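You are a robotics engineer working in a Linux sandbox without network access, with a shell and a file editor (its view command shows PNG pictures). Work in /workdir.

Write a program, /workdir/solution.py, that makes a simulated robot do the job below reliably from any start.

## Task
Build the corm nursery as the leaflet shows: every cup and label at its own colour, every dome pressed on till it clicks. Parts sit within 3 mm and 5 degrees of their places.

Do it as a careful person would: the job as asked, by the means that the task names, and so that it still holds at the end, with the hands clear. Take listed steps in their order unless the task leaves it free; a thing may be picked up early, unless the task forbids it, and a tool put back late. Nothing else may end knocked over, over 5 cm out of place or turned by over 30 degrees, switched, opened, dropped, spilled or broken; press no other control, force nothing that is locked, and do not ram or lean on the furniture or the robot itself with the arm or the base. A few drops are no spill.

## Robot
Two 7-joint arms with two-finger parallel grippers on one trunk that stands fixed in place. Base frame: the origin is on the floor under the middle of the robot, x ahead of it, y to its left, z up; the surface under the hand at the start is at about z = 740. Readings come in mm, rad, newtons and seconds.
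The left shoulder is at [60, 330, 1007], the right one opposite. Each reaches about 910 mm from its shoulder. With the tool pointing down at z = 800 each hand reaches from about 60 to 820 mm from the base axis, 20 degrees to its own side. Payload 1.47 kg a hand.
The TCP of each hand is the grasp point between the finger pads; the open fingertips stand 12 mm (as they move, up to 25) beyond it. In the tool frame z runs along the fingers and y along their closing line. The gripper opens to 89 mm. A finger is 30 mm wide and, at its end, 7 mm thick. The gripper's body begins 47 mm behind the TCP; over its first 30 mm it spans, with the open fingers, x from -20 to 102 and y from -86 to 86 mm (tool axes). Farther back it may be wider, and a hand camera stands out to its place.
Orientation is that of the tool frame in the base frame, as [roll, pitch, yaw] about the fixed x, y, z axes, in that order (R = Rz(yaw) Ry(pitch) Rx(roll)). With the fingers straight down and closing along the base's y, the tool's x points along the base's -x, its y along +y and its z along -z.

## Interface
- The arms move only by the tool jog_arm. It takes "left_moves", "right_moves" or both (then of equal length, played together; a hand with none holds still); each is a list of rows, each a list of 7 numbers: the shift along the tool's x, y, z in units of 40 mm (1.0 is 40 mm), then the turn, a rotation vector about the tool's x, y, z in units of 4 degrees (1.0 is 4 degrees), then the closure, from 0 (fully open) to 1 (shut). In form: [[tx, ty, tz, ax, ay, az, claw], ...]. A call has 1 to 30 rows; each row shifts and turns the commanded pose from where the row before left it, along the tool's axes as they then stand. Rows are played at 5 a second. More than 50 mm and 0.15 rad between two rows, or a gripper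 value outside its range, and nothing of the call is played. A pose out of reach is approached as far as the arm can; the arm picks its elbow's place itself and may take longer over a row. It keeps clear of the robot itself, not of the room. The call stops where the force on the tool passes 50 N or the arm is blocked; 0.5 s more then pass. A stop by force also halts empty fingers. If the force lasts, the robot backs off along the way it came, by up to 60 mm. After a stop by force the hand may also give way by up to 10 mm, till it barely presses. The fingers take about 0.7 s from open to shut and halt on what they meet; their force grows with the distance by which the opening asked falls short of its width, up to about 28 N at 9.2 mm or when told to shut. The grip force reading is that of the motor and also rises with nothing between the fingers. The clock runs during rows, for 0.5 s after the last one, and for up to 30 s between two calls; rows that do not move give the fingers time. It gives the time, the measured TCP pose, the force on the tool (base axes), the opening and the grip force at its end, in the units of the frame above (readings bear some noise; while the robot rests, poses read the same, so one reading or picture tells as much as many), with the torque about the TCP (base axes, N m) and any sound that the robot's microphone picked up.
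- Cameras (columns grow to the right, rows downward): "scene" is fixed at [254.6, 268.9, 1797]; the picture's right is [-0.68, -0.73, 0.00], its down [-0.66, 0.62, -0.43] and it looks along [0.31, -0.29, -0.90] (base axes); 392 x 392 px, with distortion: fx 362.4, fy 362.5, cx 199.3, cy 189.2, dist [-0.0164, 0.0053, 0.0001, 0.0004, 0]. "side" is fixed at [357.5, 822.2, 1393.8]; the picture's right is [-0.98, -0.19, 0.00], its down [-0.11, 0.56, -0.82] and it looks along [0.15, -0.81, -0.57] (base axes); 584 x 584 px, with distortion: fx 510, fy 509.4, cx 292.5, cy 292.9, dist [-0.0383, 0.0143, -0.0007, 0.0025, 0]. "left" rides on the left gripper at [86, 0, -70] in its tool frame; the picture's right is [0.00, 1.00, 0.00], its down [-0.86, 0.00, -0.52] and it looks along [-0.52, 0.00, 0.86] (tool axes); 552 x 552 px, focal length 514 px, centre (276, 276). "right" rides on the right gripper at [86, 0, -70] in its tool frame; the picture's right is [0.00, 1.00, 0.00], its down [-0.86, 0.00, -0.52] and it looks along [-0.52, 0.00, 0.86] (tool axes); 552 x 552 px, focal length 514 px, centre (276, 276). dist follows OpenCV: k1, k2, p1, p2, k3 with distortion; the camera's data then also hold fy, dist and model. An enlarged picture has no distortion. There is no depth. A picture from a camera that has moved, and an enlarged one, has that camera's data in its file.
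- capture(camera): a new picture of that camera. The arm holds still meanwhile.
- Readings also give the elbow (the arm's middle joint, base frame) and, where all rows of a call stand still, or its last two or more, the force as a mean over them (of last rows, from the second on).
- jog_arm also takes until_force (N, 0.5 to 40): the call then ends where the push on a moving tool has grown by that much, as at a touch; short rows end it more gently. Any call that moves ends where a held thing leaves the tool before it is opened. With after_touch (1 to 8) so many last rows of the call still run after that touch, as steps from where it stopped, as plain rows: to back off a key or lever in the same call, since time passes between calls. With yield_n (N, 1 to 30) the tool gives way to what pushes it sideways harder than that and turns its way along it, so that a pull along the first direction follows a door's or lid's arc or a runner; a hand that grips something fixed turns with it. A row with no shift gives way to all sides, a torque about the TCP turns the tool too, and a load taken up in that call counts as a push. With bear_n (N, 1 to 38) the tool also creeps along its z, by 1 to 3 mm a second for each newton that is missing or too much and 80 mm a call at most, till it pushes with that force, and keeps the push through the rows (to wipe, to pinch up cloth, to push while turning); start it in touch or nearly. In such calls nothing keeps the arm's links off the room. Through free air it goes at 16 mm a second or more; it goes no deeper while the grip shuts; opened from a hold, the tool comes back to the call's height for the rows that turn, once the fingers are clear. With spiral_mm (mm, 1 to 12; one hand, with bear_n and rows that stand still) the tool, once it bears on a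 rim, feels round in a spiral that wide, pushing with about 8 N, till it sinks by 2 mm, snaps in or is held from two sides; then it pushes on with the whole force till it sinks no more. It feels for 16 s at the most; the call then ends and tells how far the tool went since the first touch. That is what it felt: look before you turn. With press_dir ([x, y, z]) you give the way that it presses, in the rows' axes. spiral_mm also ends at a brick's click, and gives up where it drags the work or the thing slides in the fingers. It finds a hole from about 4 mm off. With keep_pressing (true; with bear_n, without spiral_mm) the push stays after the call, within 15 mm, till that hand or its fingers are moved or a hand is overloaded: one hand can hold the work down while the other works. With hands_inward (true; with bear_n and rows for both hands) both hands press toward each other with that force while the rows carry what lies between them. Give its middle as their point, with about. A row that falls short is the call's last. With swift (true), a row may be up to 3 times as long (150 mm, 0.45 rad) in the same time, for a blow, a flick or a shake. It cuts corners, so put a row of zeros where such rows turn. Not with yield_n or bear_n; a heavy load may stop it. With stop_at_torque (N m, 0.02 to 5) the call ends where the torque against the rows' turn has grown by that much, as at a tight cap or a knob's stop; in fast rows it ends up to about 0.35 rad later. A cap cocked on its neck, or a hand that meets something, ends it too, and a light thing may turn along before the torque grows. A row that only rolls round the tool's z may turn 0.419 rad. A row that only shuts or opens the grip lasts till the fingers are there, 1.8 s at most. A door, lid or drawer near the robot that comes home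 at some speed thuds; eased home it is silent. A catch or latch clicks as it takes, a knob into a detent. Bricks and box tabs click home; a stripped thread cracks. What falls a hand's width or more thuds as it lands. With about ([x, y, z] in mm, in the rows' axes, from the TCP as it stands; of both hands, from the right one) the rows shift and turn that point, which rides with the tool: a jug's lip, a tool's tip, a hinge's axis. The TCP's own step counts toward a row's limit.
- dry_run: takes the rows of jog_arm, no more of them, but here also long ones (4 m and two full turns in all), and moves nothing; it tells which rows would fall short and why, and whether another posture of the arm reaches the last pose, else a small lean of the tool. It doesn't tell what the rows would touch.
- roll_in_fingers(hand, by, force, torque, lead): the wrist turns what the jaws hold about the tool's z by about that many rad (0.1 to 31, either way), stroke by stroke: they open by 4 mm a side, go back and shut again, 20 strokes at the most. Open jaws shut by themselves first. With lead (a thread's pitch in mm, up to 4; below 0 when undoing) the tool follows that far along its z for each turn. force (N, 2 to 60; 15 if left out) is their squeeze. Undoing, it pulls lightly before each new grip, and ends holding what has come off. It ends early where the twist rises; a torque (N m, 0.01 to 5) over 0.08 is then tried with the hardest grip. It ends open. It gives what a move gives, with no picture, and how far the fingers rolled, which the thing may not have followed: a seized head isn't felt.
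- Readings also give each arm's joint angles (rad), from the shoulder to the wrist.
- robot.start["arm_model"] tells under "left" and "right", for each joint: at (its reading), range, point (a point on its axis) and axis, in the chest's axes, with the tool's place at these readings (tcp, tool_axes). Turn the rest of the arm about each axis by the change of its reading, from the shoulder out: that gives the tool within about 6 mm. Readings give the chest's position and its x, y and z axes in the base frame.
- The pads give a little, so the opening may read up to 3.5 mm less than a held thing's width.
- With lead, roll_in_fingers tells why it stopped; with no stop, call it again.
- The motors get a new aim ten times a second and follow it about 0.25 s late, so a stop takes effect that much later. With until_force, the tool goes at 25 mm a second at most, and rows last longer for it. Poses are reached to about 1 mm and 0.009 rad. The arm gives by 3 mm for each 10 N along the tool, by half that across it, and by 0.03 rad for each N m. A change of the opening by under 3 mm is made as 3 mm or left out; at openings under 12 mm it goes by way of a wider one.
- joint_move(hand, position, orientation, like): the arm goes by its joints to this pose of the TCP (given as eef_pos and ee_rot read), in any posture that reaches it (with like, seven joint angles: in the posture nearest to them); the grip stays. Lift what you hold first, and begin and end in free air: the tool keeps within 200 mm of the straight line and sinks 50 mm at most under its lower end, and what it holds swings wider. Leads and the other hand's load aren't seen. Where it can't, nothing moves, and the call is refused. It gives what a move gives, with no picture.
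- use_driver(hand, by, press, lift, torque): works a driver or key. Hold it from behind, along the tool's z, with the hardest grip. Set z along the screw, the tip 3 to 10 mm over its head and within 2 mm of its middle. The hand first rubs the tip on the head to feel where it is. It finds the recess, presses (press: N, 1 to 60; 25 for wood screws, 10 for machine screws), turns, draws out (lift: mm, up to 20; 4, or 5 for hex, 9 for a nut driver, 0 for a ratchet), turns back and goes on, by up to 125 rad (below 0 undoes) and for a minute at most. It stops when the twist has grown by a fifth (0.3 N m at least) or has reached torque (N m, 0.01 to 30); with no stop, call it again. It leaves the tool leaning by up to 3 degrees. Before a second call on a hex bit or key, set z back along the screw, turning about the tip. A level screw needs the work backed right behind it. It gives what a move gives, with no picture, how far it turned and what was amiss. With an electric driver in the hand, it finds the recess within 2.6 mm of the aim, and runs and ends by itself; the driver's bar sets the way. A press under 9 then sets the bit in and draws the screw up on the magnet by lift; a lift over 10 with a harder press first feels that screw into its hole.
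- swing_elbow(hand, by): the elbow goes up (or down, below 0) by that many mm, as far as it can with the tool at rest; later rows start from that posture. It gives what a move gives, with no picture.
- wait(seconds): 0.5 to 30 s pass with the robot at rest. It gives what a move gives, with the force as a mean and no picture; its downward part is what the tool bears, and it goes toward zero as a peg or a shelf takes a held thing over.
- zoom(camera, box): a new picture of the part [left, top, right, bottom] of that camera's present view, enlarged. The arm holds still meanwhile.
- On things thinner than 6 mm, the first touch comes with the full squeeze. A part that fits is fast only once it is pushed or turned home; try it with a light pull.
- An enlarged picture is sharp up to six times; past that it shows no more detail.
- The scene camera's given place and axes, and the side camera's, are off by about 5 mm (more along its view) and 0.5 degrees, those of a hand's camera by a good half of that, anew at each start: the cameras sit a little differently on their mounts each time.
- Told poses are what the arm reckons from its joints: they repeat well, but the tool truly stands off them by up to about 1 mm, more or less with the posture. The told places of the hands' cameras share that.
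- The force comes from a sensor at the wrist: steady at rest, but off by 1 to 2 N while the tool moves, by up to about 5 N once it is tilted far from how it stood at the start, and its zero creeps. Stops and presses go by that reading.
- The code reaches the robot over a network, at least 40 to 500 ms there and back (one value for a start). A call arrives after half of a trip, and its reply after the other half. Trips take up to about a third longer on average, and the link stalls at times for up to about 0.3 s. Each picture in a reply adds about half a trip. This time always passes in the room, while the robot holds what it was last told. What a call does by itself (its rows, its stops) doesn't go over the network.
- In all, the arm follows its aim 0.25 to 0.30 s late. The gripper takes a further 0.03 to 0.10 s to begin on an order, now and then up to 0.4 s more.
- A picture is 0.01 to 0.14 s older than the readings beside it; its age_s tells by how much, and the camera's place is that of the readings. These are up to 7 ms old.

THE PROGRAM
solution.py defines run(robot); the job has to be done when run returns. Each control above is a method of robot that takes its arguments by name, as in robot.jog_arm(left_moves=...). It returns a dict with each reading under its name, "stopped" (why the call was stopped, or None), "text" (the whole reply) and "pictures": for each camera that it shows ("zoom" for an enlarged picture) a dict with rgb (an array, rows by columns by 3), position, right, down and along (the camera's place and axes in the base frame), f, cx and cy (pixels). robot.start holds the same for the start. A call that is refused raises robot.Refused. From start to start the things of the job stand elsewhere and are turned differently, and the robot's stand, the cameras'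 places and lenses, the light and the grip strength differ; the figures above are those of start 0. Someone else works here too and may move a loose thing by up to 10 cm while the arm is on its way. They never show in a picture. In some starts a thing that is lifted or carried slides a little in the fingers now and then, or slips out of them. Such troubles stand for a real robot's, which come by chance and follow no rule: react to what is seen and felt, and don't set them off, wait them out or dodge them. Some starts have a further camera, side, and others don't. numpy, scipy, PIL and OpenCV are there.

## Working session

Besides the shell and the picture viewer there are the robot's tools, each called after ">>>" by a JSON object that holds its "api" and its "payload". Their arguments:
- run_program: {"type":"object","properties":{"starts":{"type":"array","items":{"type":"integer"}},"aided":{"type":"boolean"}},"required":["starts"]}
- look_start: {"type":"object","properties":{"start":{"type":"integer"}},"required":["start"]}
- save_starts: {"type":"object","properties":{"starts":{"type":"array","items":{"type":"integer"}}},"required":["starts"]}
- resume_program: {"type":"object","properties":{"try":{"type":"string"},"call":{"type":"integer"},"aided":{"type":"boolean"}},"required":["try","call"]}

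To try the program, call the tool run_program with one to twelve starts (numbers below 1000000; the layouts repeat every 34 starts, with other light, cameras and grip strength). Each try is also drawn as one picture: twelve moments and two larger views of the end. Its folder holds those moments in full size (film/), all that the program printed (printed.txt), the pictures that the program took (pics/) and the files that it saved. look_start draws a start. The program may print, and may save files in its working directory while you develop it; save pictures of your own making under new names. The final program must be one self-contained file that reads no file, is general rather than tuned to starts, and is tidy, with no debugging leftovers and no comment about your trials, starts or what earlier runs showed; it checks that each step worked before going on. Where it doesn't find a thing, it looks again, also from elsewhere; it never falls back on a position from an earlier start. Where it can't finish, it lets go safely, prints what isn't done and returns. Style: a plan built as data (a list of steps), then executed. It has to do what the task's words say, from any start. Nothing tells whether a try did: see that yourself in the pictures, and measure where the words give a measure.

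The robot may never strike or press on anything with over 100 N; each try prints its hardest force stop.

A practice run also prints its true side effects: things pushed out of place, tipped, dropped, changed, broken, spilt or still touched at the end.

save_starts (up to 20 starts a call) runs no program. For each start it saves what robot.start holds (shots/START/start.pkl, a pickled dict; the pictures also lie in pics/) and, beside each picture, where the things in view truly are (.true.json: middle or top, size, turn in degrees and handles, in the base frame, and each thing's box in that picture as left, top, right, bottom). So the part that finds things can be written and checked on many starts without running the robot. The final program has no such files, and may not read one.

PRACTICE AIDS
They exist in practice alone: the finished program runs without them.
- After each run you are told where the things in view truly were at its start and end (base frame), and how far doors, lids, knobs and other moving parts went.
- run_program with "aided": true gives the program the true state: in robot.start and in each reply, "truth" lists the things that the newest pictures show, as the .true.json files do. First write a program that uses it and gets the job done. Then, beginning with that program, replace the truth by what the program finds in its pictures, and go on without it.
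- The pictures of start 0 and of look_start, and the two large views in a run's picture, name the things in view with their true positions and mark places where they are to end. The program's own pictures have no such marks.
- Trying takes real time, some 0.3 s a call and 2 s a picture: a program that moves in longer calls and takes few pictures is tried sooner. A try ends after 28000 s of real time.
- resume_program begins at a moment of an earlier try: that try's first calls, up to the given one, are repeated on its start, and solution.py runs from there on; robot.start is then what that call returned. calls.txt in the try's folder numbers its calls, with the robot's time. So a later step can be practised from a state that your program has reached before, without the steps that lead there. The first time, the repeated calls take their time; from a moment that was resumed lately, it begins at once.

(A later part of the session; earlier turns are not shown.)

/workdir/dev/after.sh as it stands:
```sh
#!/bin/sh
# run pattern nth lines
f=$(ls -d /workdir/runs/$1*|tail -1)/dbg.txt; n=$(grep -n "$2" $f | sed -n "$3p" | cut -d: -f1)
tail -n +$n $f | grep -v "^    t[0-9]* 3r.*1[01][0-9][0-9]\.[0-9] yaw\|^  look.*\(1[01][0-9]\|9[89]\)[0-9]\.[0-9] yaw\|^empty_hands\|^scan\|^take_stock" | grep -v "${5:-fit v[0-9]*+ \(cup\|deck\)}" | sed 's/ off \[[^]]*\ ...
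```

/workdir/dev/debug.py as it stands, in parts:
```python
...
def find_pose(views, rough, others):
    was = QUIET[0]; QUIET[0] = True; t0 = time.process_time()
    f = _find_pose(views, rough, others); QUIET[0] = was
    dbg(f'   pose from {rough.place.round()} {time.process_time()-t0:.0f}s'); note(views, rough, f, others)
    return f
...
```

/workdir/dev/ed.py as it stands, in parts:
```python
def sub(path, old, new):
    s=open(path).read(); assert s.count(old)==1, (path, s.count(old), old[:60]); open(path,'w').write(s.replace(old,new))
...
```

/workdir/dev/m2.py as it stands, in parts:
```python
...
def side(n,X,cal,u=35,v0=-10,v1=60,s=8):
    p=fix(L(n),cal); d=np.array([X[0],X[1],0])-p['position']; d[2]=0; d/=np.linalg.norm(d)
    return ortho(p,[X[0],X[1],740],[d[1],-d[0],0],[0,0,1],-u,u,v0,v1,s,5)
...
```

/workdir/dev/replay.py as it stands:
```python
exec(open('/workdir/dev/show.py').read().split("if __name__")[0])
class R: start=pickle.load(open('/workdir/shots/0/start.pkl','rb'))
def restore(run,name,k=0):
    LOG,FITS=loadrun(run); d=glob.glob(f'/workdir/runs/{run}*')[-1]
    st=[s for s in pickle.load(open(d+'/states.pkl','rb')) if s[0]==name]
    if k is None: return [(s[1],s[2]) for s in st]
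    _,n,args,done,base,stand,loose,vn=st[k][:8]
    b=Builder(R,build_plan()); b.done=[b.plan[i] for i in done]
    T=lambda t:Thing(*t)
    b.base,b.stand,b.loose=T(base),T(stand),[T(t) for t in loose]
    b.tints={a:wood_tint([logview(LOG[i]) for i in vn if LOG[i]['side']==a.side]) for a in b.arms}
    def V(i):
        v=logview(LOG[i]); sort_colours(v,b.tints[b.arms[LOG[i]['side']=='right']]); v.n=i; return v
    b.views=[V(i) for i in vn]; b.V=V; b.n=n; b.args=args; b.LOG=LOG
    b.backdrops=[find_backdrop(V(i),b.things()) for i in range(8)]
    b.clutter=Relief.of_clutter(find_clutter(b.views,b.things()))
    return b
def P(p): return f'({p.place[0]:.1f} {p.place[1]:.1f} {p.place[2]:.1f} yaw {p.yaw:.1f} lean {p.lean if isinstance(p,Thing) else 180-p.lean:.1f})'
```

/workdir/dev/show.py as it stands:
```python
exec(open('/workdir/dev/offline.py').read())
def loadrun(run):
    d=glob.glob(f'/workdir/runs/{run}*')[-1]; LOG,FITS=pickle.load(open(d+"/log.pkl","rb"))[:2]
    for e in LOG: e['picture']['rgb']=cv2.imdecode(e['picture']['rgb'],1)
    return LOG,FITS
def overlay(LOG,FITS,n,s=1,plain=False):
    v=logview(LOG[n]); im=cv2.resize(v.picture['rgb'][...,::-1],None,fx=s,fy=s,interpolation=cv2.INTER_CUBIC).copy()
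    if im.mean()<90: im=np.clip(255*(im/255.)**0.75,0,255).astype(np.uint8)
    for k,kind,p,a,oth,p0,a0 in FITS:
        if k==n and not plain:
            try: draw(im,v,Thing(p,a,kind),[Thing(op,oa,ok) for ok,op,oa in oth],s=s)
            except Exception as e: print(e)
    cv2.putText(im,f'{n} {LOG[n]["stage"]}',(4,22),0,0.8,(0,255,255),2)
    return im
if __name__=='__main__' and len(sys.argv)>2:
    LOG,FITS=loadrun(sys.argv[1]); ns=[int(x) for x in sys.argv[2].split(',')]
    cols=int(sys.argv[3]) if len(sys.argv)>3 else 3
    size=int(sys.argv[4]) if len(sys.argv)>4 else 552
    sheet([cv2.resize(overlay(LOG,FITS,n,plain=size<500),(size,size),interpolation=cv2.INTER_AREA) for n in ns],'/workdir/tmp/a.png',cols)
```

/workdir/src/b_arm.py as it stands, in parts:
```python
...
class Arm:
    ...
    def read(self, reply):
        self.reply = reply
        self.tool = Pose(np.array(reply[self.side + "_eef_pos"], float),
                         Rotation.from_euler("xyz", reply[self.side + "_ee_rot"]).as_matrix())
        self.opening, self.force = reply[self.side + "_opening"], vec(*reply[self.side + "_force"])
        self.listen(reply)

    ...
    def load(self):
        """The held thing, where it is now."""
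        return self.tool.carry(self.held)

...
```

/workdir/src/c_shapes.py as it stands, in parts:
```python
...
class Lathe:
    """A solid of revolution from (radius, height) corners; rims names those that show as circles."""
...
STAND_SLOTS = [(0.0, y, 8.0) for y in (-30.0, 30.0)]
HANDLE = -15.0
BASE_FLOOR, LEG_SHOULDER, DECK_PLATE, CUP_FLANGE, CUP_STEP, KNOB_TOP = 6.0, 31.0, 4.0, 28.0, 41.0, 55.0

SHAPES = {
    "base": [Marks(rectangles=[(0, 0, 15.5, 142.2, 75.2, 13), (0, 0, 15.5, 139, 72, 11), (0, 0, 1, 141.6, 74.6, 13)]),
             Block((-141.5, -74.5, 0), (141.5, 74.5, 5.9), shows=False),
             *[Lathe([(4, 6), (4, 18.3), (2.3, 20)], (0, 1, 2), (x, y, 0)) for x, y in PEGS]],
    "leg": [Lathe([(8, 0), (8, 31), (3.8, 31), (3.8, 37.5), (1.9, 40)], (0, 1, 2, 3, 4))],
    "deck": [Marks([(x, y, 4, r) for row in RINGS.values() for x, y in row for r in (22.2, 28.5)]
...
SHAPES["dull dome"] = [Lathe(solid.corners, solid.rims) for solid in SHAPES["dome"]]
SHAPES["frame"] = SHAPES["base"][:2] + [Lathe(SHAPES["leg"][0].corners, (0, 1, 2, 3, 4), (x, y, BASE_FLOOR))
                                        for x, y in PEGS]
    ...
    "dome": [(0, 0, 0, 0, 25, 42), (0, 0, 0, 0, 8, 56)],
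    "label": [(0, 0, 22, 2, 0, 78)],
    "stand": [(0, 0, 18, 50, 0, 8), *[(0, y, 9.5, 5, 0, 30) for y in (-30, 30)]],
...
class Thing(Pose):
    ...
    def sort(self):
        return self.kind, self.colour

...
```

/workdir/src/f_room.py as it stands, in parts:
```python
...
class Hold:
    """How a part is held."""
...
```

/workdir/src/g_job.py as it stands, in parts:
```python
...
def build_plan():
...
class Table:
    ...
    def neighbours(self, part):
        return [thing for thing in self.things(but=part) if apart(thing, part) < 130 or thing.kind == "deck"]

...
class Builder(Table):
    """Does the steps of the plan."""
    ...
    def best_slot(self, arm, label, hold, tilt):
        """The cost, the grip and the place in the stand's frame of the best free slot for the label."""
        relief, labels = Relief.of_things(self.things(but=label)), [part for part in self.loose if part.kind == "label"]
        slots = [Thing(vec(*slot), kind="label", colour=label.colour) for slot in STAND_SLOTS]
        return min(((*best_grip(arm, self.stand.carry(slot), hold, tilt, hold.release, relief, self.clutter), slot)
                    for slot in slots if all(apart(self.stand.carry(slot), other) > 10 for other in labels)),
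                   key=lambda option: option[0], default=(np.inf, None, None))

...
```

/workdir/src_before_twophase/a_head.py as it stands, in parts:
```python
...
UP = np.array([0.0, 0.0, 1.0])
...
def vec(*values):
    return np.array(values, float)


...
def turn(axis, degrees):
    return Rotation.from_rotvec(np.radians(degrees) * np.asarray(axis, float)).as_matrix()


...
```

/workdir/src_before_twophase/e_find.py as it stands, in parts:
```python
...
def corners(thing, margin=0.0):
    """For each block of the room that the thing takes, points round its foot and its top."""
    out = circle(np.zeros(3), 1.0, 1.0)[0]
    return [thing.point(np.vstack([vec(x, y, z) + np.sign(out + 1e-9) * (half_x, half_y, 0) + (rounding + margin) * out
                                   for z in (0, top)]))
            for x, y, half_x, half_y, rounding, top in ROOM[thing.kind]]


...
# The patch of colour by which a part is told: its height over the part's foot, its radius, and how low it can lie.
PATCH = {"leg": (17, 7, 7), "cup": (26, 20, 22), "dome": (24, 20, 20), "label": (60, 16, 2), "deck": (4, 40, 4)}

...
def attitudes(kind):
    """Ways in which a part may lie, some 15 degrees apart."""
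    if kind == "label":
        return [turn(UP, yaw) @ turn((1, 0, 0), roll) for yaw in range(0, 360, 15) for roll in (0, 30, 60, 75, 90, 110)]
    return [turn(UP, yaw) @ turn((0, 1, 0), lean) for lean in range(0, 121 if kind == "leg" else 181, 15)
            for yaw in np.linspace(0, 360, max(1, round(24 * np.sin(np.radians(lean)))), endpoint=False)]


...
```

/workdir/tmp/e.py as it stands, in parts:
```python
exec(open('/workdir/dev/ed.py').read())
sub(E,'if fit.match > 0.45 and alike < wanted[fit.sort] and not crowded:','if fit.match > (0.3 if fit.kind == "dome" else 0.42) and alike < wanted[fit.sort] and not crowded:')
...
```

```bash
cd /workdir && dev/after.sh 043_start93 "^press_home" 1 170 "fit v[0-9]*+ \(cup\|deck\)\|[0-9]r  (" | cut -c1-150
```

```text
press_home ['dome on white cup 1 pressed till it clicks']
steady ['dome on white cup 1 pressed till it clicks']
    t956 10r unti3.0 (548.2 -143.5 803.1 yaw -1.4 lean 59.9) F [-0.8, -2.4, -0.4] op 0.0 
    t960 10r bear4.0 keepTrue (548.9 -144.9 797.5 yaw -1.4 lean 59.9) F [-0.6, -3.7, 4.0] op 0.0 
   steadies [('right', '(548.9 -144.9 797.5 yaw -1.4 lean 59.9)', '[-0.3 0.6 0.4 2.1 1.2 1.0 -0.9]')]
  look 71 left (516.6 46.6 917.3 yaw -2.0 lean 0.1)
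    fit v71 deck (551.5 -3.4 777.0 yaw -91.4 lean 0.0) d [ 0.1 -0.3  0. ] r [ 0.   0.  -0.2] m 0.87
    fit v71 dome (517.8 47.3 794.5 yaw -91.4 lean 0.6) d [ 0.6 -0.2  0.5] r [-0.3 -0.6 -0. ] m 0.71
    t977 16r unti3.0 (515.8 47.6 874.6 yaw -1.5 lean 0.1) F [0.1, -0.4, 0.7] op 0.0 ['touch']
    t979 lean 8 (515.7 47.8 874.5 yaw -1.5 lean 0.3) push [ 0.1 -0.3  5.4]
    t982 lean 14 (515.7 47.5 874.3 yaw -1.5 lean 0.6) push [-0.8  0.9 13.7]
    t985 lean 18 (515.3 48.0 874.1 yaw -1.5 lean 0.9) push [-0.1  0.3 15.7]
    t987 lean 22 (515.3 47.8 873.2 yaw -1.5 lean 1.1) push [-0.2 -0.4 19.9]
    t991 lean 7.0 (515.4 47.7 873.3 yaw -1.5 lean 0.6) push [ 0.6  0.  10.4]
    t994 lean 3.0 (515.6 47.6 873.3 yaw -1.5 lean 0.1) push [-0.1  0.2  4.4]
    t996 lean 1.0 (515.2 48.0 873.3 yaw -1.5 lean 0.0) push [-0.1  0.4  2.4]
press_home ['dome on white cup 2 pressed till it clicks']
  look 72 left (514.6 -22.6 916.7 yaw -1.5 lean 0.1)
    fit v72 deck (551.2 -3.1 777.0 yaw -91.4 lean 0.0) d [-0.3  0.2  0. ] r [ 0. -0.  0.] m 0.98
    fit v72 dome (515.5 -21.8 794.3 yaw -91.4 lean 0.5) d [ 0.3 -0.1  0.3] r [ 0.  -0.5  0. ] m 0.75
    t1013 16r unti3.0 (515.3 -22.4 874.6 yaw -1.5 lean 0.1) F [-0.5, -0.4, 0.8] op 0.0 ['touch']
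    t1016 lean 8 (515.1 -22.1 874.5 yaw -1.5 lean 0.2) push [-0.4  0.3  5.2]
    t1018 lean 14 (514.5 -22.3 874.1 yaw -1.4 lean 0.6) push [ 0.1  0.6 12.2]
    t1021 lean 18 (514.2 -21.6 874.0 yaw -1.5 lean 0.9) push [-0.4 -0.5 15.7]
    t1024 lean 22 (514.3 -21.9 873.3 yaw -1.5 lean 1.2) push [ 0.8 -0.6 19.3]
    t1027 lean 7.0 (514.6 -22.1 873.3 yaw -1.5 lean 0.6) push [-0.1 -0.8 11. ]
    t1030 lean 3.0 (514.7 -22.1 873.4 yaw -1.5 lean 0.5) push [ 0.8 -1.1  5.9]
    t1032 lean 1.0 (514.6 -22.1 873.4 yaw -1.5 lean 0.0) push [0.  0.1 2.3]
press_home ['dome on white cup 3 pressed till it clicks']
  look 73 left (512.6 -92.0 916.7 yaw -11.1 lean 0.1)
    fit v73 deck (550.9 -2.8 777.0 yaw -91.4 lean 0.0) d [ 0.3 -0.2  0. ] r [-0.   0.  -0.4] m 0.90
    fit v73 dome (513.1 -91.9 794.7 yaw -91.4 lean 0.4) d [ 0.3 -0.   0.7] r [-0.3 -0.2  0. ] m 0.72
    t1048 16r unti3.0 (513.3 -92.3 874.5 yaw -11.1 lean 0.1) F [-0.1, -0.6, 0.8] op 0.0 ['touch']
    t1051 lean 8 (512.5 -91.7 874.4 yaw -11.1 lean 0.2) push [ 0.2 -0.1  5.1]
    t1054 lean 14 (512.3 -91.6 874.2 yaw -11.1 lean 0.6) push [-0.1  0.2 11.9]
    t1057 lean 18 (511.7 -91.1 874.1 yaw -11.1 lean 1.0) push [ 0.4 -0.5 15.4]
    t1060 lean 22 (511.9 -91.4 873.4 yaw -11.1 lean 1.2) push [ 1.  -1.1 20. ]
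    t1063 lean 7.0 (512.2 -91.7 873.4 yaw -11.1 lean 0.6) push [ 0.5 -0.4 10.4]
    t1066 lean 3.0 (512.3 -91.7 873.5 yaw -11.1 lean 0.2) push [0.2 0.  5. ]
    t1068 lean 1.0 (512.4 -91.8 873.5 yaw -11.1 lean 0.1) push [-0.3  0.6  3. ]
press_home ['dome on purple cup 1 pressed till it clicks']
  look 74 left (587.4 46.6 918.1 yaw -1.7 lean 0.2)
    fit v74 deck (550.9 -2.6 777.0 yaw -91.4 lean 0.0) d [-0.7  0.1 -0. ] r [ 0. -0. -0.] m 0.85
    fit v74 dome (589.2 46.5 794.7 yaw -91.4 lean 0.3) d [0.6 0.  0.7] r [-0.1 -0.3  0. ] m 0.84
    t1085 16r unti3.0 (588.0 46.6 874.4 yaw -1.2 lean 0.3) F [-0.3, -0.7, 0.6] op 0.0 ['touch']
    t1088 lean 8 (587.5 46.8 874.5 yaw -1.2 lean 0.6) push [0.7 0.1 6.4]
    t1091 lean 14 (587.3 46.9 874.4 yaw -1.2 lean 0.7) push [ 0.1  0.1 11.6]
    t1094 lean 18 (587.1 47.1 874.1 yaw -1.2 lean 1.0) push [-0.6  0.2 16.5]
    t1096 lean 22 (587.1 46.8 873.4 yaw -1.2 lean 1.4) push [ 1.  -0.6 19.1]
    t1099 lean 7.0 (587.3 46.7 873.4 yaw -1.2 lean 0.8) push [ 0.7 -0.3 11.4]
    t1102 lean 3.0 (587.5 46.6 873.4 yaw -1.2 lean 0.5) push [1.  0.4 3.8]
    t1105 lean 1.0 (587.7 46.7 873.4 yaw -1.2 lean 0.3) push [-0.1  0.4  2.3]
press_home ['dome on purple cup 2 pressed till it clicks']
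  look 75 left (585.5 -23.6 916.9 yaw -1.4 lean 0.1)
    fit v75 deck (552.6 -2.6 777.0 yaw -91.4 lean 0.0) d [ 0.4  0.1 -0. ] r [-0.  0. -0.] m 0.60
    fit v75 dome (587.7 -23.5 794.4 yaw -91.4 lean 0.5) d [ 0.6 -0.1  0.4] r [ 0.  -0.5 -0. ] m 0.76
    t1121 16r unti3.0 (587.6 -23.7 874.4 yaw -1.4 lean 0.1) F [-0.1, -0.6, 0.5] op 0.0 ['touch']
    t1124 lean 8 (587.4 -23.6 874.3 yaw -1.4 lean 0.3) push [-0.2  0.   6.3]
    t1126 lean 14 (586.9 -23.1 874.3 yaw -1.4 lean 0.7) push [ 0.4 -0.9 10.6]
    t1129 lean 18 (586.6 -23.0 874.0 yaw -1.3 lean 1.0) push [-0.4  0.4 16.7]
    t1132 lean 22 (586.6 -23.2 873.3 yaw -1.3 lean 1.1) push [ 0.9 -0.6 18.9]
    t1135 lean 7.0 (586.9 -23.3 873.3 yaw -1.3 lean 0.7) push [ 0.4 -1.1 10.4]
    t1138 lean 3.0 (587.0 -23.4 873.3 yaw -1.3 lean 0.4) push [ 0.6 -0.5  5. ]
    t1140 lean 1.0 (587.5 -23.5 873.4 yaw -1.4 lean 0.2) push [-1.3  0.1  3.3]
press_home ['dome on purple cup 3 pressed till it clicks']
  look 76 left (586.5 -92.8 917.6 yaw -11.6 lean 0.2)
    fit v76 deck (551.8 -2.3 777.0 yaw -91.5 lean 0.0) d [ 0.6 -0.4  0. ] r [ 0.   0.  -0.2] m 0.62
    fit v76 dome (583.9 -93.0 794.3 yaw -91.5 lean 0.9) d [ 0.6 -0.2  0.3] r [-0.1 -0.9 -0. ] m 0.76
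    t1156 16r unti3.0 (585.9 -92.9 874.4 yaw -11.6 lean 0.2) F [-0.2, -0.4, 0.7] op 0.0 ['touch']
    t1158 lean 8 (585.4 -92.4 874.3 yaw -11.6 lean 0.4) push [ 0.1 -0.3  4.7]
    t1162 lean 14 (584.8 -92.3 874.3 yaw -11.5 lean 0.8) push [ 1.2 -0.5 10.4]
    t1164 lean 18 (584.3 -92.2 874.0 yaw -11.5 lean 1.0) push [ 0.7 -0.4 14.9]
    t1167 lean 22 (584.8 -92.6 873.3 yaw -11.5 lean 1.1) push [ 1.  -0.6 19.5]
    t1170 lean 7.0 (585.0 -92.8 873.3 yaw -11.5 lean 0.8) push [ 1.5 -0.6 10.4]
    t1173 lean 3.0 (585.5 -93.1 873.4 yaw -11.5 lean 0.1) push [-1.5  1.3  6.3]
    t1176 lean 1.0 (585.6 -93.3 873.4 yaw -11.5 lean 0.1) push [-0.7  0.4  2.7]
choose_way ['white label in its socket']
  left cost 1.2 (433.5 382.5 748.0 yaw 117.9 lean 0.0) pick (433.5 382.5 830.5 yaw -62.1 lean 0.0) direct
pick 
  look 77 left (433.1 382.5 875.9 yaw -62.2 lean 0.2)
    fit v77 label (433.6 382.6 748.0 yaw 117.8 lean 0.0) d [0.1 0.2 0. ] r [-0.   0.  -0.1] m 0.97
    t1193 10r unti5.0 (433.2 382.8 830.4 yaw -62.2 lean 0.1) F [0.2, -0.3, 0.0] op 20.9 
put 
  look 78 left (527.8 123.2 897.7 yaw -91.5 lean 0.1)
    fit v78 label (527.8 122.9 815.6 yaw 88.5 lean 0.3) d [ 0.1 -0.3 -0.3] r [ 0.3 -0.1  0. ] m 0.97
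    fit v78 label (527.8 122.9 815.6 yaw 88.5 lean 0.3) d [ 0.1 -0.3 -0.3] r [ 0.3 -0.1  0. ] m 0.97
    fit v78 deck (550.9 -2.1 777.0 yaw -91.5 lean 0.0) d [-0.4  0.2 -0. ] r [-0.   0.  -0.2] m 0.91
    t1206 2r unti5.0 (525.9 101.8 891.4 yaw -91.5 lean 0.1) F [0.1, -0.3, 0.1] op 2.9 
    t1212 18r unti4.0 (525.9 102.3 864.0 yaw -91.6 lean 0.0) F [0.3, -0.9, 0.7] op 2.9 ['touch']
    t1216 10r bear6 (526.4 102.2 864.0 yaw -91.6 lean 0.1) F [-0.9, -0.8, 5.0] op 2.9 
    t1218 lean 1.5 (526.4 102.2 864.0 yaw -91.5 lean 0.1) push [-0.6  0.4  2.9]
  look 79 left (526.1 102.5 908.4 yaw -91.5 lean 0.0)
    fit v79 label (523.5 101.6 781.4 yaw -91.5 lean 0.2) d [-0.7 -0.   0.4] r [0.2 0.1 0. ] m 0.83
choose_way ['purple label in its socket']
  left cost 1.0 (486.5 411.0 748.0 yaw 119.0 lean 0.0) pick (486.5 411.0 830.5 yaw -61.0 lean 0.0) direct
pick 
  look 80 left (486.6 411.4 875.6 yaw -61.0 lean 0.4)
    fit v80 label (486.7 410.9 748.0 yaw 118.2 lean 0.0) d [ 0.2 -0.1  0. ] r [-0.   0.  -0.1] m 0.97
    t1239 10r unti5.0 (486.9 410.4 830.5 yaw -61.8 lean 0.1) F [0.1, -0.5, -0.2] op 20.9 
put 
  look 81 left (581.5 122.2 898.5 yaw -91.6 lean 0.5)
    fit v81 label (581.7 122.2 816.2 yaw 88.4 lean 0.3) d [ 0.1 -0.  -0.3] r [ 0. -0. -0.] m 0.97
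    fit v81 label (581.7 122.2 816.2 yaw 88.4 lean 0.3) d [ 0.1 -0.  -0.3] r [ 0. -0. -0.] m 0.97
    fit v81 deck (551.1 -2.0 777.0 yaw -91.6 lean 0.0) d [0.2 0.  0. ] r [0.  0.  0.2] m 0.91
    t1252 2r unti5.0 (581.7 99.1 891.7 yaw -91.6 lean 0.2) F [0.1, -0.6, 0.1] op 2.9 
    t1258 18r unti4.0 (581.7 99.8 863.4 yaw -91.6 lean 0.2) F [0.2, -0.6, 0.4] op 2.9 ['touch']
    t1262 10r bear6 (582.6 99.7 863.7 yaw -91.6 lean 0.1) F [-1.3, 0.0, 6.0] op 2.9 
    t1264 lean 1.5 (582.6 99.6 863.7 yaw -91.6 lean 0.2) push [-0.1  0.   2.3]
  look 82 left (581.8 99.8 907.9 yaw -91.6 lean 0.4)
    fit v82 label (582.8 99.6 781.2 yaw -91.6 lean 2.2) d [ 2.8 -0.   0.2] r [-0.1 -2.2 -0. ] m 0.86
sign_off ['look over the finished nursery']
inspect 
    t1285 lean 3.0 (548.0 -144.0 797.4 yaw -1.4 lean 59.9) push [0.3 1.  1.2]
    fit v83+ label (582.4 100.1 780.7 yaw -91.8 lean 0.3) d [ 0.2 -0.1 -0.3] r [-0.3 -0.2  0. ] m 0.75
    fit v83+ label (526.4 102.1 780.7 yaw -91.8 lean 0.1) d [-0.2 -0.7 -0.3] r [-0.1 -0.1  0. ] m 0.78
    fit v83+ dome (583.6 -93.0 794.4 yaw -91.8 lean 0.1) d [0.2 0.  0.4] r [ 0.  0. -0.] m 0.71
    fit v83+ dome (585.5 -23.0 794.3 yaw -91.8 lean 0.1) d [-0.1  0.1  0.3] r [-0.1  0.  -0. ] m 0.71
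    fit v83+ dome (590.0 47.2 794.3 yaw -91.8 lean 0.8) d [0.3 0.3 0.3] r [ 0.2  0.7 -0. ] m 0.17
    DOES NOT HOLD
  look 87 left (587.6 45.2 945.3 yaw -103.2 lean 11.9)
  look 88 left (553.2 66.7 938.7 yaw -28.0 lean 32.9)
  look 89 left (590.5 49.3 945.2 yaw 46.9 lean 11.9)
  look 90 left (612.6 33.1 942.6 yaw -28.1 lean 0.0)
    fit v87+ dome (590.9 45.7 794.5 yaw -91.8 lean 0.7) d [0.5 0.2 0.5] r [ 0.6 -0.4 -0. ] m 0.13
    DOES NOT HOLD
    fit v83+ dome (511.4 -90.5 794.2 yaw -91.8 lean 0.0) d [-0.   0.3  0.2] r [-0. -0.  0.] m 0.65
    fit v83+ dome (516.5 -19.6 793.6 yaw -91.8 lean 2.2) d [ 0.3 -0.1 -0.4] r [ 1.9 -1.1  0. ] m 0.27
    DOES NOT HOLD
  look 91 right (516.1 -23.4 945.3 yaw -40.6 lean 12.0)
  look 92 right (485.5 -40.7 939.8 yaw 34.3 lean 30.0)
  look 93 right (513.7 -18.1 945.8 yaw 109.0 lean 12.1)
  look 94 right (536.8 -5.2 941.8 yaw 34.2 lean 0.1)
    fit v91+ dome (515.1 -18.6 793.1 yaw -91.8 lean 2.1) d [ 0.2  0.8 -0.9] r [ 2.1 -0.6 -0. ] m 0.21
    DOES NOT HOLD
    fit v83+ dome (516.1 49.9 794.6 yaw -91.8 lean 0.5) d [-0.3  0.1  0.6] r [-0.1  0.5  0. ] m 0.66
    DOES NOT HOLD
  look 95 left (587.4 45.0 904.7 yaw -102.8 lean 12.0)
  look 96 left (562.9 60.1 901.4 yaw -27.8 lean 27.0)
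  look 97 left (590.6 49.4 904.2 yaw 46.8 lean 12.0)
  look 98 left (613.0 34.1 900.9 yaw -28.0 lean 0.1)
    DOES NOT HOLD
    DOES NOT HOLD
  look 99 right (516.8 -23.1 904.6 yaw -40.6 lean 12.0)
  look 100 right (490.5 -36.7 901.2 yaw 33.9 lean 27.2)
  look 101 right (513.1 -18.3 904.7 yaw 109.1 lean 11.9)
  look 102 right (537.3 -5.2 901.1 yaw 34.4 lean 0.1)
    DOES NOT HOLD
!! sign_off: not in place: white cup 2 in its ring, purple cup 1 in its ring, dome on white cup 2, dome on purple cup 1
base 551,-2 0.75; stand 460,397 1.00
inspect 
    fit v111+ label (582.1 99.8 781.0 yaw -91.8 lean 0.4) d [-0.2 -0.8  0. ] r [-0.4  0.1  0. ] m 0.74
    fit v111+ label (526.1 101.8 780.9 yaw -91.8 lean 0.3) d [-0.5  0.1 -0.1] r [-0.2  0.2  0. ] m 0.77
    fit v111+ dome (583.6 -93.1 794.1 yaw -91.8 lean 0.2) d [0.2 0.1 0.1] r [ 0.2 -0.  -0. ] m 0.71
    fit v111+ dome (585.4 -23.3 794.1 yaw -91.8 lean 0.2) d [-0.1 -0.   0.1] r [-0.2 -0.  -0. ] m 0.70
    fit v111+ dome (511.3 -90.7 793.9 yaw -91.8 lean 0.0) d [-0.1  0.2 -0.1] r [ 0.  0. -0.] m 0.64
    fit v111+ dome (516.4 49.7 794.5 yaw -91.8 lean 0.2) d [-0.   0.1  0.5] r [-0.1  0.1 -0. ] m 0.67
search ['cup', 'white']
   hints [(478, -24, 807, 0.45), (786, 0, 762, 0.53), (624, -502, 762, 0.22)]
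  look 115 right (482.7 -26.9 937.3 yaw -38.7 lean 12.0)
  look 116 right (449.3 -44.4 933.3 yaw 36.1 lean 30.1)
  look 117 right (475.6 -18.6 937.5 yaw 111.0 lean 12.2)
posture right [2.5 -0.7 -1.5 1.8 -0.5 1.3 -0.9] -> [0.6 0.3 0.0 1.6 -0.0 1.3 0.0] True None
  look 118 right (504.6 -5.1 934.2 yaw 35.8 lean 0.3)
   hints [(476, -20, 798, 0.49)]
   pose from [476. -20. 798.] 19s
search ['cup', 'purple']
   hints [(752, -20, 762, 0.66)]
  look 119 right (724.5 0.9 887.9 yaw -38.4 lean 29.9)
  look 120 right (713.9 -37.1 886.2 yaw 23.9 lean 33.0)
  look 121 right (749.6 -55.0 888.3 yaw 86.5 lean 30.2)
```

```bash
cd /workdir && python3 dev/show.py 043_start93 70,71,72,73,74,75,76,77,78 3 400
```

```text
(no output)
```

View /workdir/tmp/a.png

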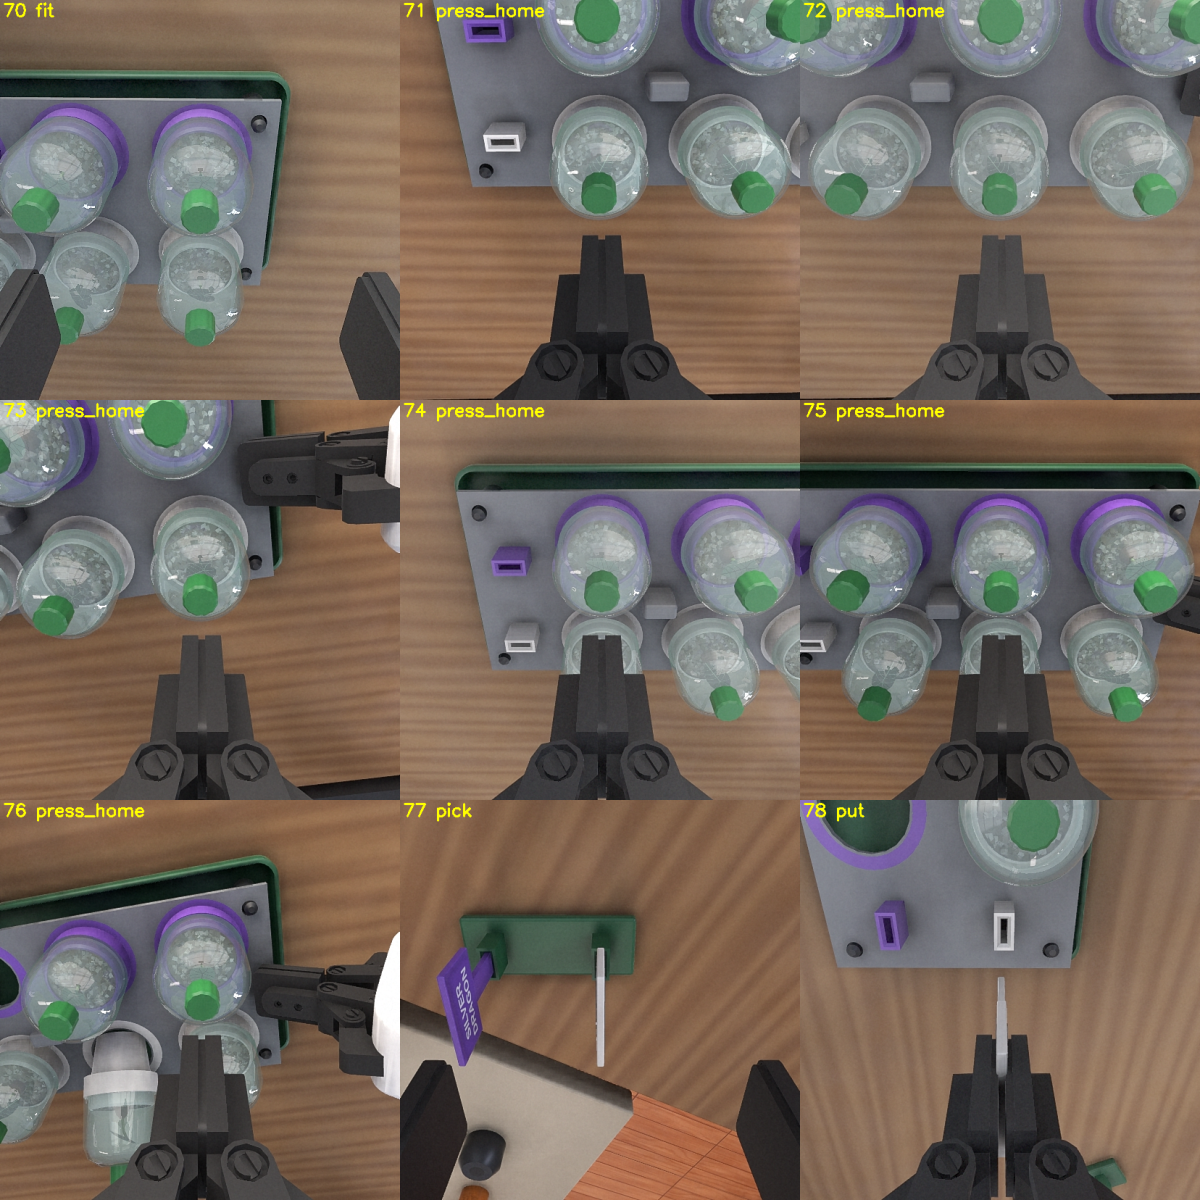

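```bash
cd /workdir && cp -r src src_before_capped && cat dev/ed.py; grep -n "pose from" -A1 runs/043_start93/dbg.txt | head -12; python3 dev/show.py 043_start93 115,116,117,118,119,120,121,122 4 400; ls runs/043_start93; grep -n "capture" runs/043_start93/calls.txt | sed -n '70,90p'
```

```text
def sub(path, old, new):
    s=open(path).read(); assert s.count(old)==1, (path, s.count(old), old[:60]); open(path,'w').write(s.replace(old,new))
def between(path, a, b, new):
    s=open(path).read(); i=s.index(a); j=s.index(b,i) if b else len(s); open(path,'w').write(s[:i]+new+s[j:])
A,B,C,D,E,F,G=[f'/workdir/src/{n}.py' for n in 'a_head b_arm c_shapes d_vision e_find f_room g_job'.split()]
652:   pose from [476. -20. 798.] 19s
653-    fit v115+ cup (481.0 -18.4 828.4 yaw 175.0 lean 142.4) d [ 5.   1.6 30.4] r [  6.2 142.2  -2.1] m 0.56
--
661:   pose from [750. -22. 762.] 18s
662-    fit v119+ cup (732.1 -33.2 765.5 yaw -147.1 lean 90.8) d [-17.9 -11.2   3.5] r [-26.   88.1  25.6] m 0.57
--
670:   pose from [474. -18. 817.] 16s
671-    fit v123+ dome (497.6 -19.7 806.4 yaw 175.6 lean 39.3) d [ 23.6  -1.7 -10.6] r [-59.1   2.3 165.6] m 0.89
--
680:   pose from [798.   6. 760.] 17s
681-    fit v127+ dome (766.5 -11.0 765.0 yaw -147.0 lean 90.7) d [-31.5 -17.    5. ] r [-26.   87.9  25.7] m 0.78
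--
calls.txt
dbg.txt
film
film.png
log.pkl
pics
printed.txt
solution.py
states.pkl
359:359 923.7 s capture
368:368 945.5 s capture
375:375 971.0 s capture
388:388 1007.0 s capture
401:401 1042.6 s capture
414:414 1079.0 s capture
427:427 1114.5 s capture
440:440 1150.0 s capture
453:453 1187.6 s capture
458:458 1201.5 s capture
468:468 1226.2 s capture
471:471 1233.7 s capture
476:476 1247.5 s capture
486:486 1271.6 s capture
495:495 1296.7 s capture
497:497 1302.7 s capture
499:499 1308.8 s capture
501:501 1314.6 s capture
508:508 1331.2 s capture
510:510 1337.2 s capture
512:512 1343.2 s capture
```

View /workdir/tmp/a.png

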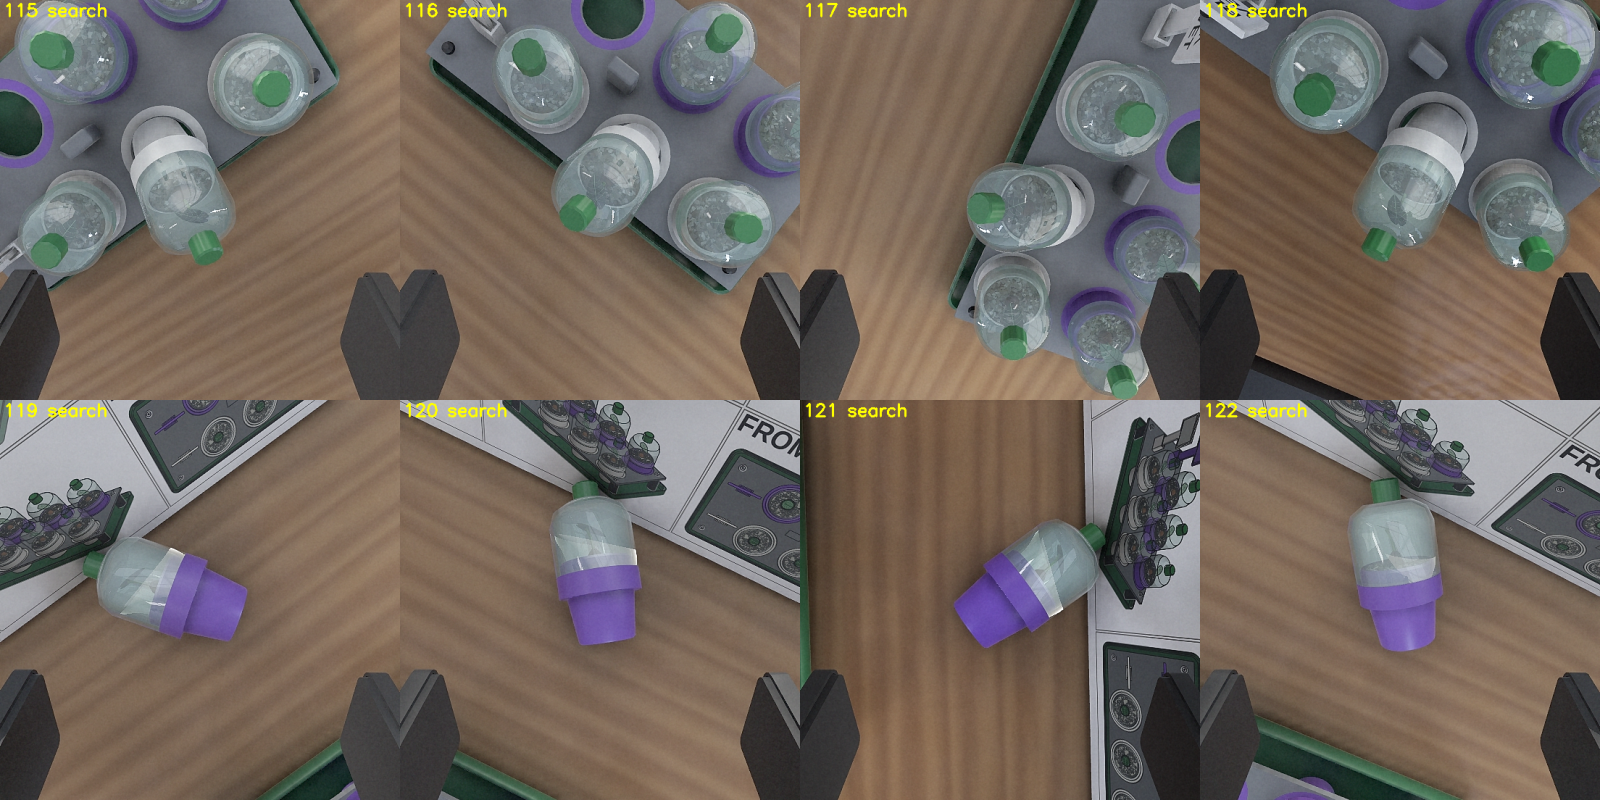

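```bash
cd /workdir && cat > tmp/e1.py <<'E'
exec(open('/workdir/dev/ed.py').read())
sub(C,'''SHAPES["frame"] =''','''SHAPES[CAPPED] = [Lathe([*SHAPES["cup"][0].corners[:3], *SHAPES["dome"][1].corners + (0, CUP_STEP)], (0, 2, 3)),
                  Lathe(SHAPES["dome"][0].corners + (0, CUP_STEP), (0, 2))]
SHAPES["frame"] =''')
sub(C,'''HANDLE = -15.0
''','''HANDLE = -15.0
CAPPED = "capped cup"  # a cup that has left its ring with its dome clicked on
''')
sub(C,'''    "label": [(0, 0, 22, 2, 0, 78)],''','''    CAPPED: [(0, 0, 0, 0, 25, 83), (0, 0, 0, 0, 8, 97)],
    "label": [(0, 0, 22, 2, 0, 78)],''')
sub(E,'''"label": (60, 16, 2), "deck": (4, 40, 4)}''','''"label": (60, 16, 2), "deck": (4, 40, 4),
         CAPPED: (42, 20, 22)}''')
sub(E,'''        return [turn(UP, yaw) @ turn((1, 0, 0), roll) for yaw in range(0, 360, 15) for roll in (0, 30, 60, 75, 90, 110)]
''','''        tipped = [turn((1, 0, 0), roll) for roll in (0, 30, 60, 75, 90, 110)] + [turn((0, 1, 0), pitch) for pitch in (71, 90)]
        return [turn(UP, yaw) @ axes for yaw in range(0, 360, 15) for axes in tipped]
''')
E
python3 tmp/e1.py; sed -i 's/Builder(R,build_plan())/Builder(R,build_plan())/' dev/replay.py
cat > tmp/t93.py <<'E'
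exec(open('/workdir/dev/replay.py').read())
b=restore('043_start93','search',0)
for ns,at,col in (((115,116,117,118),(476,-20,798),'white'),((119,120,121,122),(750,-22,762),'purple'),((119,120,121,122),(786,0,762),'purple')):
    views=[b.V(i) for i in ns]; h=Thing(vec(*at),kind=CAPPED,colour=col); t=time.time()
    f=find_pose(views,h,b.neighbours(h)); print(P(f),f.match,time.time()-t)
b=restore('043_start88','search',0)
views=[b.V(i) for i in (129,130,131,132)]; h=Thing(vec(530,302,754),kind='label',colour='purple')
f=find_pose(views,h,b.neighbours(h)); print(P(f),f.axes,f.match)
E
python3 tmp/t93.py
```

```text
(523.4 -21.9 774.3 yaw 175.5 lean 39.2) 0.8931623931623932 19.344279766082764
(732.2 -33.1 765.6 yaw -147.1 lean 90.7) 0.7576853526220615 21.25352716445923
(732.2 -33.1 765.6 yaw -147.1 lean 90.6) 0.7549909255898367 20.89542818069458
(537.7 248.9 744.2 yaw 94.5 lean 70.8) [[-0.03 -1.   -0.09]
 [ 0.33 -0.09  0.94]
 [-0.94 -0.    0.33]] 0.7541191381495564
```

```bash
cd /workdir && cat > tmp/slots.py <<'E'
exec(open('/workdir/dev/replay.py').read())
seen=set()
for d in sorted(glob.glob('/workdir/runs/0*/states.pkl'))[::-1]:
    run=d.split('/')[-2]; lay=int(run.split('start')[1])%34
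    if lay in seen: continue
    try: st=[s for s in pickle.load(open(d,'rb')) if s[0]=='choose_way']
    except Exception: continue
    st=[s for s in st if sum(t[2]=='label' for t in s[6])==2 and len(s[3])>=18]
    if not st: continue
    seen.add(lay)
    _,n,args,done,base,stand,loose,vn=st[-1][:8]
    b=Builder(R,build_plan()); b.done=b.plan[:24]
    T=lambda t:Thing(*t)
    b.base,b.stand=T(base),T(stand)
    labels=[T(t) for t in loose if t[2]=='label']; labels.sort(key=lambda t:t.colour,reverse=True)
    out=[]
    for b.loose in ([labels[1]],[]):
        row=[]
        for arm in b.arms:
            row+= [f'{arm.side[0]}{t}' for t in (-60,-50,-40,-30,50,60,70) if b.best_slot(arm,labels[0],Hold(44,46,(90,270),10),t)[0]<15]
        out.append(' '.join(row))
    print(lay,P(b.stand),' | '.join(out))
E
python3 tmp/slots.py
```

```text
26 (468.5 386.4 740.0 yaw 77.0 lean 0.0) l-60 l-50 l-40 l-30 | l-60 l-50 l-40 l-30
25 (460.1 397.0 740.0 yaw 118.1 lean 0.0) l-60 l-50 l-40 l-30 r-60 r-50 r-40 r-30 r50 r60 | l-60 l-50 l-40 l-30 r-60 r-50 r-40 r-30 r50 r60
20 (484.4 380.9 740.0 yaw 102.8 lean 0.0) l-60 l-50 l-40 l-30 r-60 r-50 r50 r60 | l-60 l-50 l-40 l-30 r-60 r-50 r50 r60
19 (468.8 441.7 740.0 yaw 66.5 lean 0.0) l-60 l-50 l-40 l-30 | l-60 l-50 l-40 l-30
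18 (632.4 452.2 740.0 yaw 98.0 lean 0.0) l-30 l50 l60 l70 | l-30 l50 l60 l70
17 (485.1 471.8 740.0 yaw 63.4 lean 0.0) l-60 l-50 l-40 l-30 | l-60 l-50 l-40 l-30 l60 l70
15 (567.5 304.3 740.0 yaw 96.7 lean 0.0) l-50 l-40 l-30 r-60 r-50 r-40 r-30 r50 r60 | l-50 l-40 l-30 r-60 r-50 r-40 r-30 r50 r60
14 (520.9 458.0 740.0 yaw 83.7 lean 0.0) l-60 l-50 l-40 l-30 | l-60 l-50 l-40 l-30
13 (580.2 299.1 740.0 yaw 98.6 lean 0.0) l-40 l-30 r-60 r-50 r-40 r-30 r50 r60 | l-40 l-30 r-60 r-50 r-40 r-30 r50 r60
8 (452.1 412.2 740.0 yaw 127.0 lean 0.0) l-60 l-50 l-40 l-30 r-50 r-40 r-30 r50 | l-60 l-50 l-40 l-30 r-50 r-40 r-30 r50 r60
7 (627.4 420.6 740.0 yaw 96.3 lean 0.0) l-30 l50 | l-30 l50 l60 l70
12 (495.5 397.7 740.0 yaw 58.2 lean 0.0) l-60 l-50 l-40 l-30 | l-60 l-50 l-40 l-30
11 (515.8 417.9 740.0 yaw 96.2 lean 0.0) l-50 l-40 l-30 | l-60 l-50 l-40 l-30
6 (630.0 481.2 740.0 yaw 75.6 lean 0.0) l-30 | l-30
5 (607.3 346.4 740.0 yaw 96.7 lean 0.0) l-40 l-30 | l-40 l-30 l50 l60 l70
10 (657.3 339.5 740.0 yaw 98.5 lean 0.0) l60 l70 | l60 l70
9 (434.4 375.8 740.0 yaw 96.3 lean 0.0) l-60 l-50 l-40 l-30 r-60 r-50 r-40 r50 r60 | l-60 l-50 l-40 l-30 r-60 r-50 r-40 r50 r60
4 (635.1 396.6 740.0 yaw 100.4 lean 0.0) l-30 l50 l70 | l-30 l50 l60 l70
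3 (622.4 412.5 740.0 yaw 78.5 lean 0.0) l-30 | l-30
1 (632.1 411.3 740.0 yaw 87.6 lean 0.0) l-30 | l-30 l70
0 (592.9 376.3 740.0 yaw 108.7 lean 0.0) l-40 l-30 | l-40 l-30
33 (550.9 360.9 740.0 yaw 87.5 lean 0.0) l-50 l-40 l-30 | l-50 l-40 l-30
32 (492.4 250.9 740.0 yaw 91.4 lean 0.0) l-60 l-50 l-40 l-30 r-60 r-50 r-40 r-30 r50 r60 | l-60 l-50 l-40 l-30 r-60 r-50 r-40 r-30 r50 r60 r70
```

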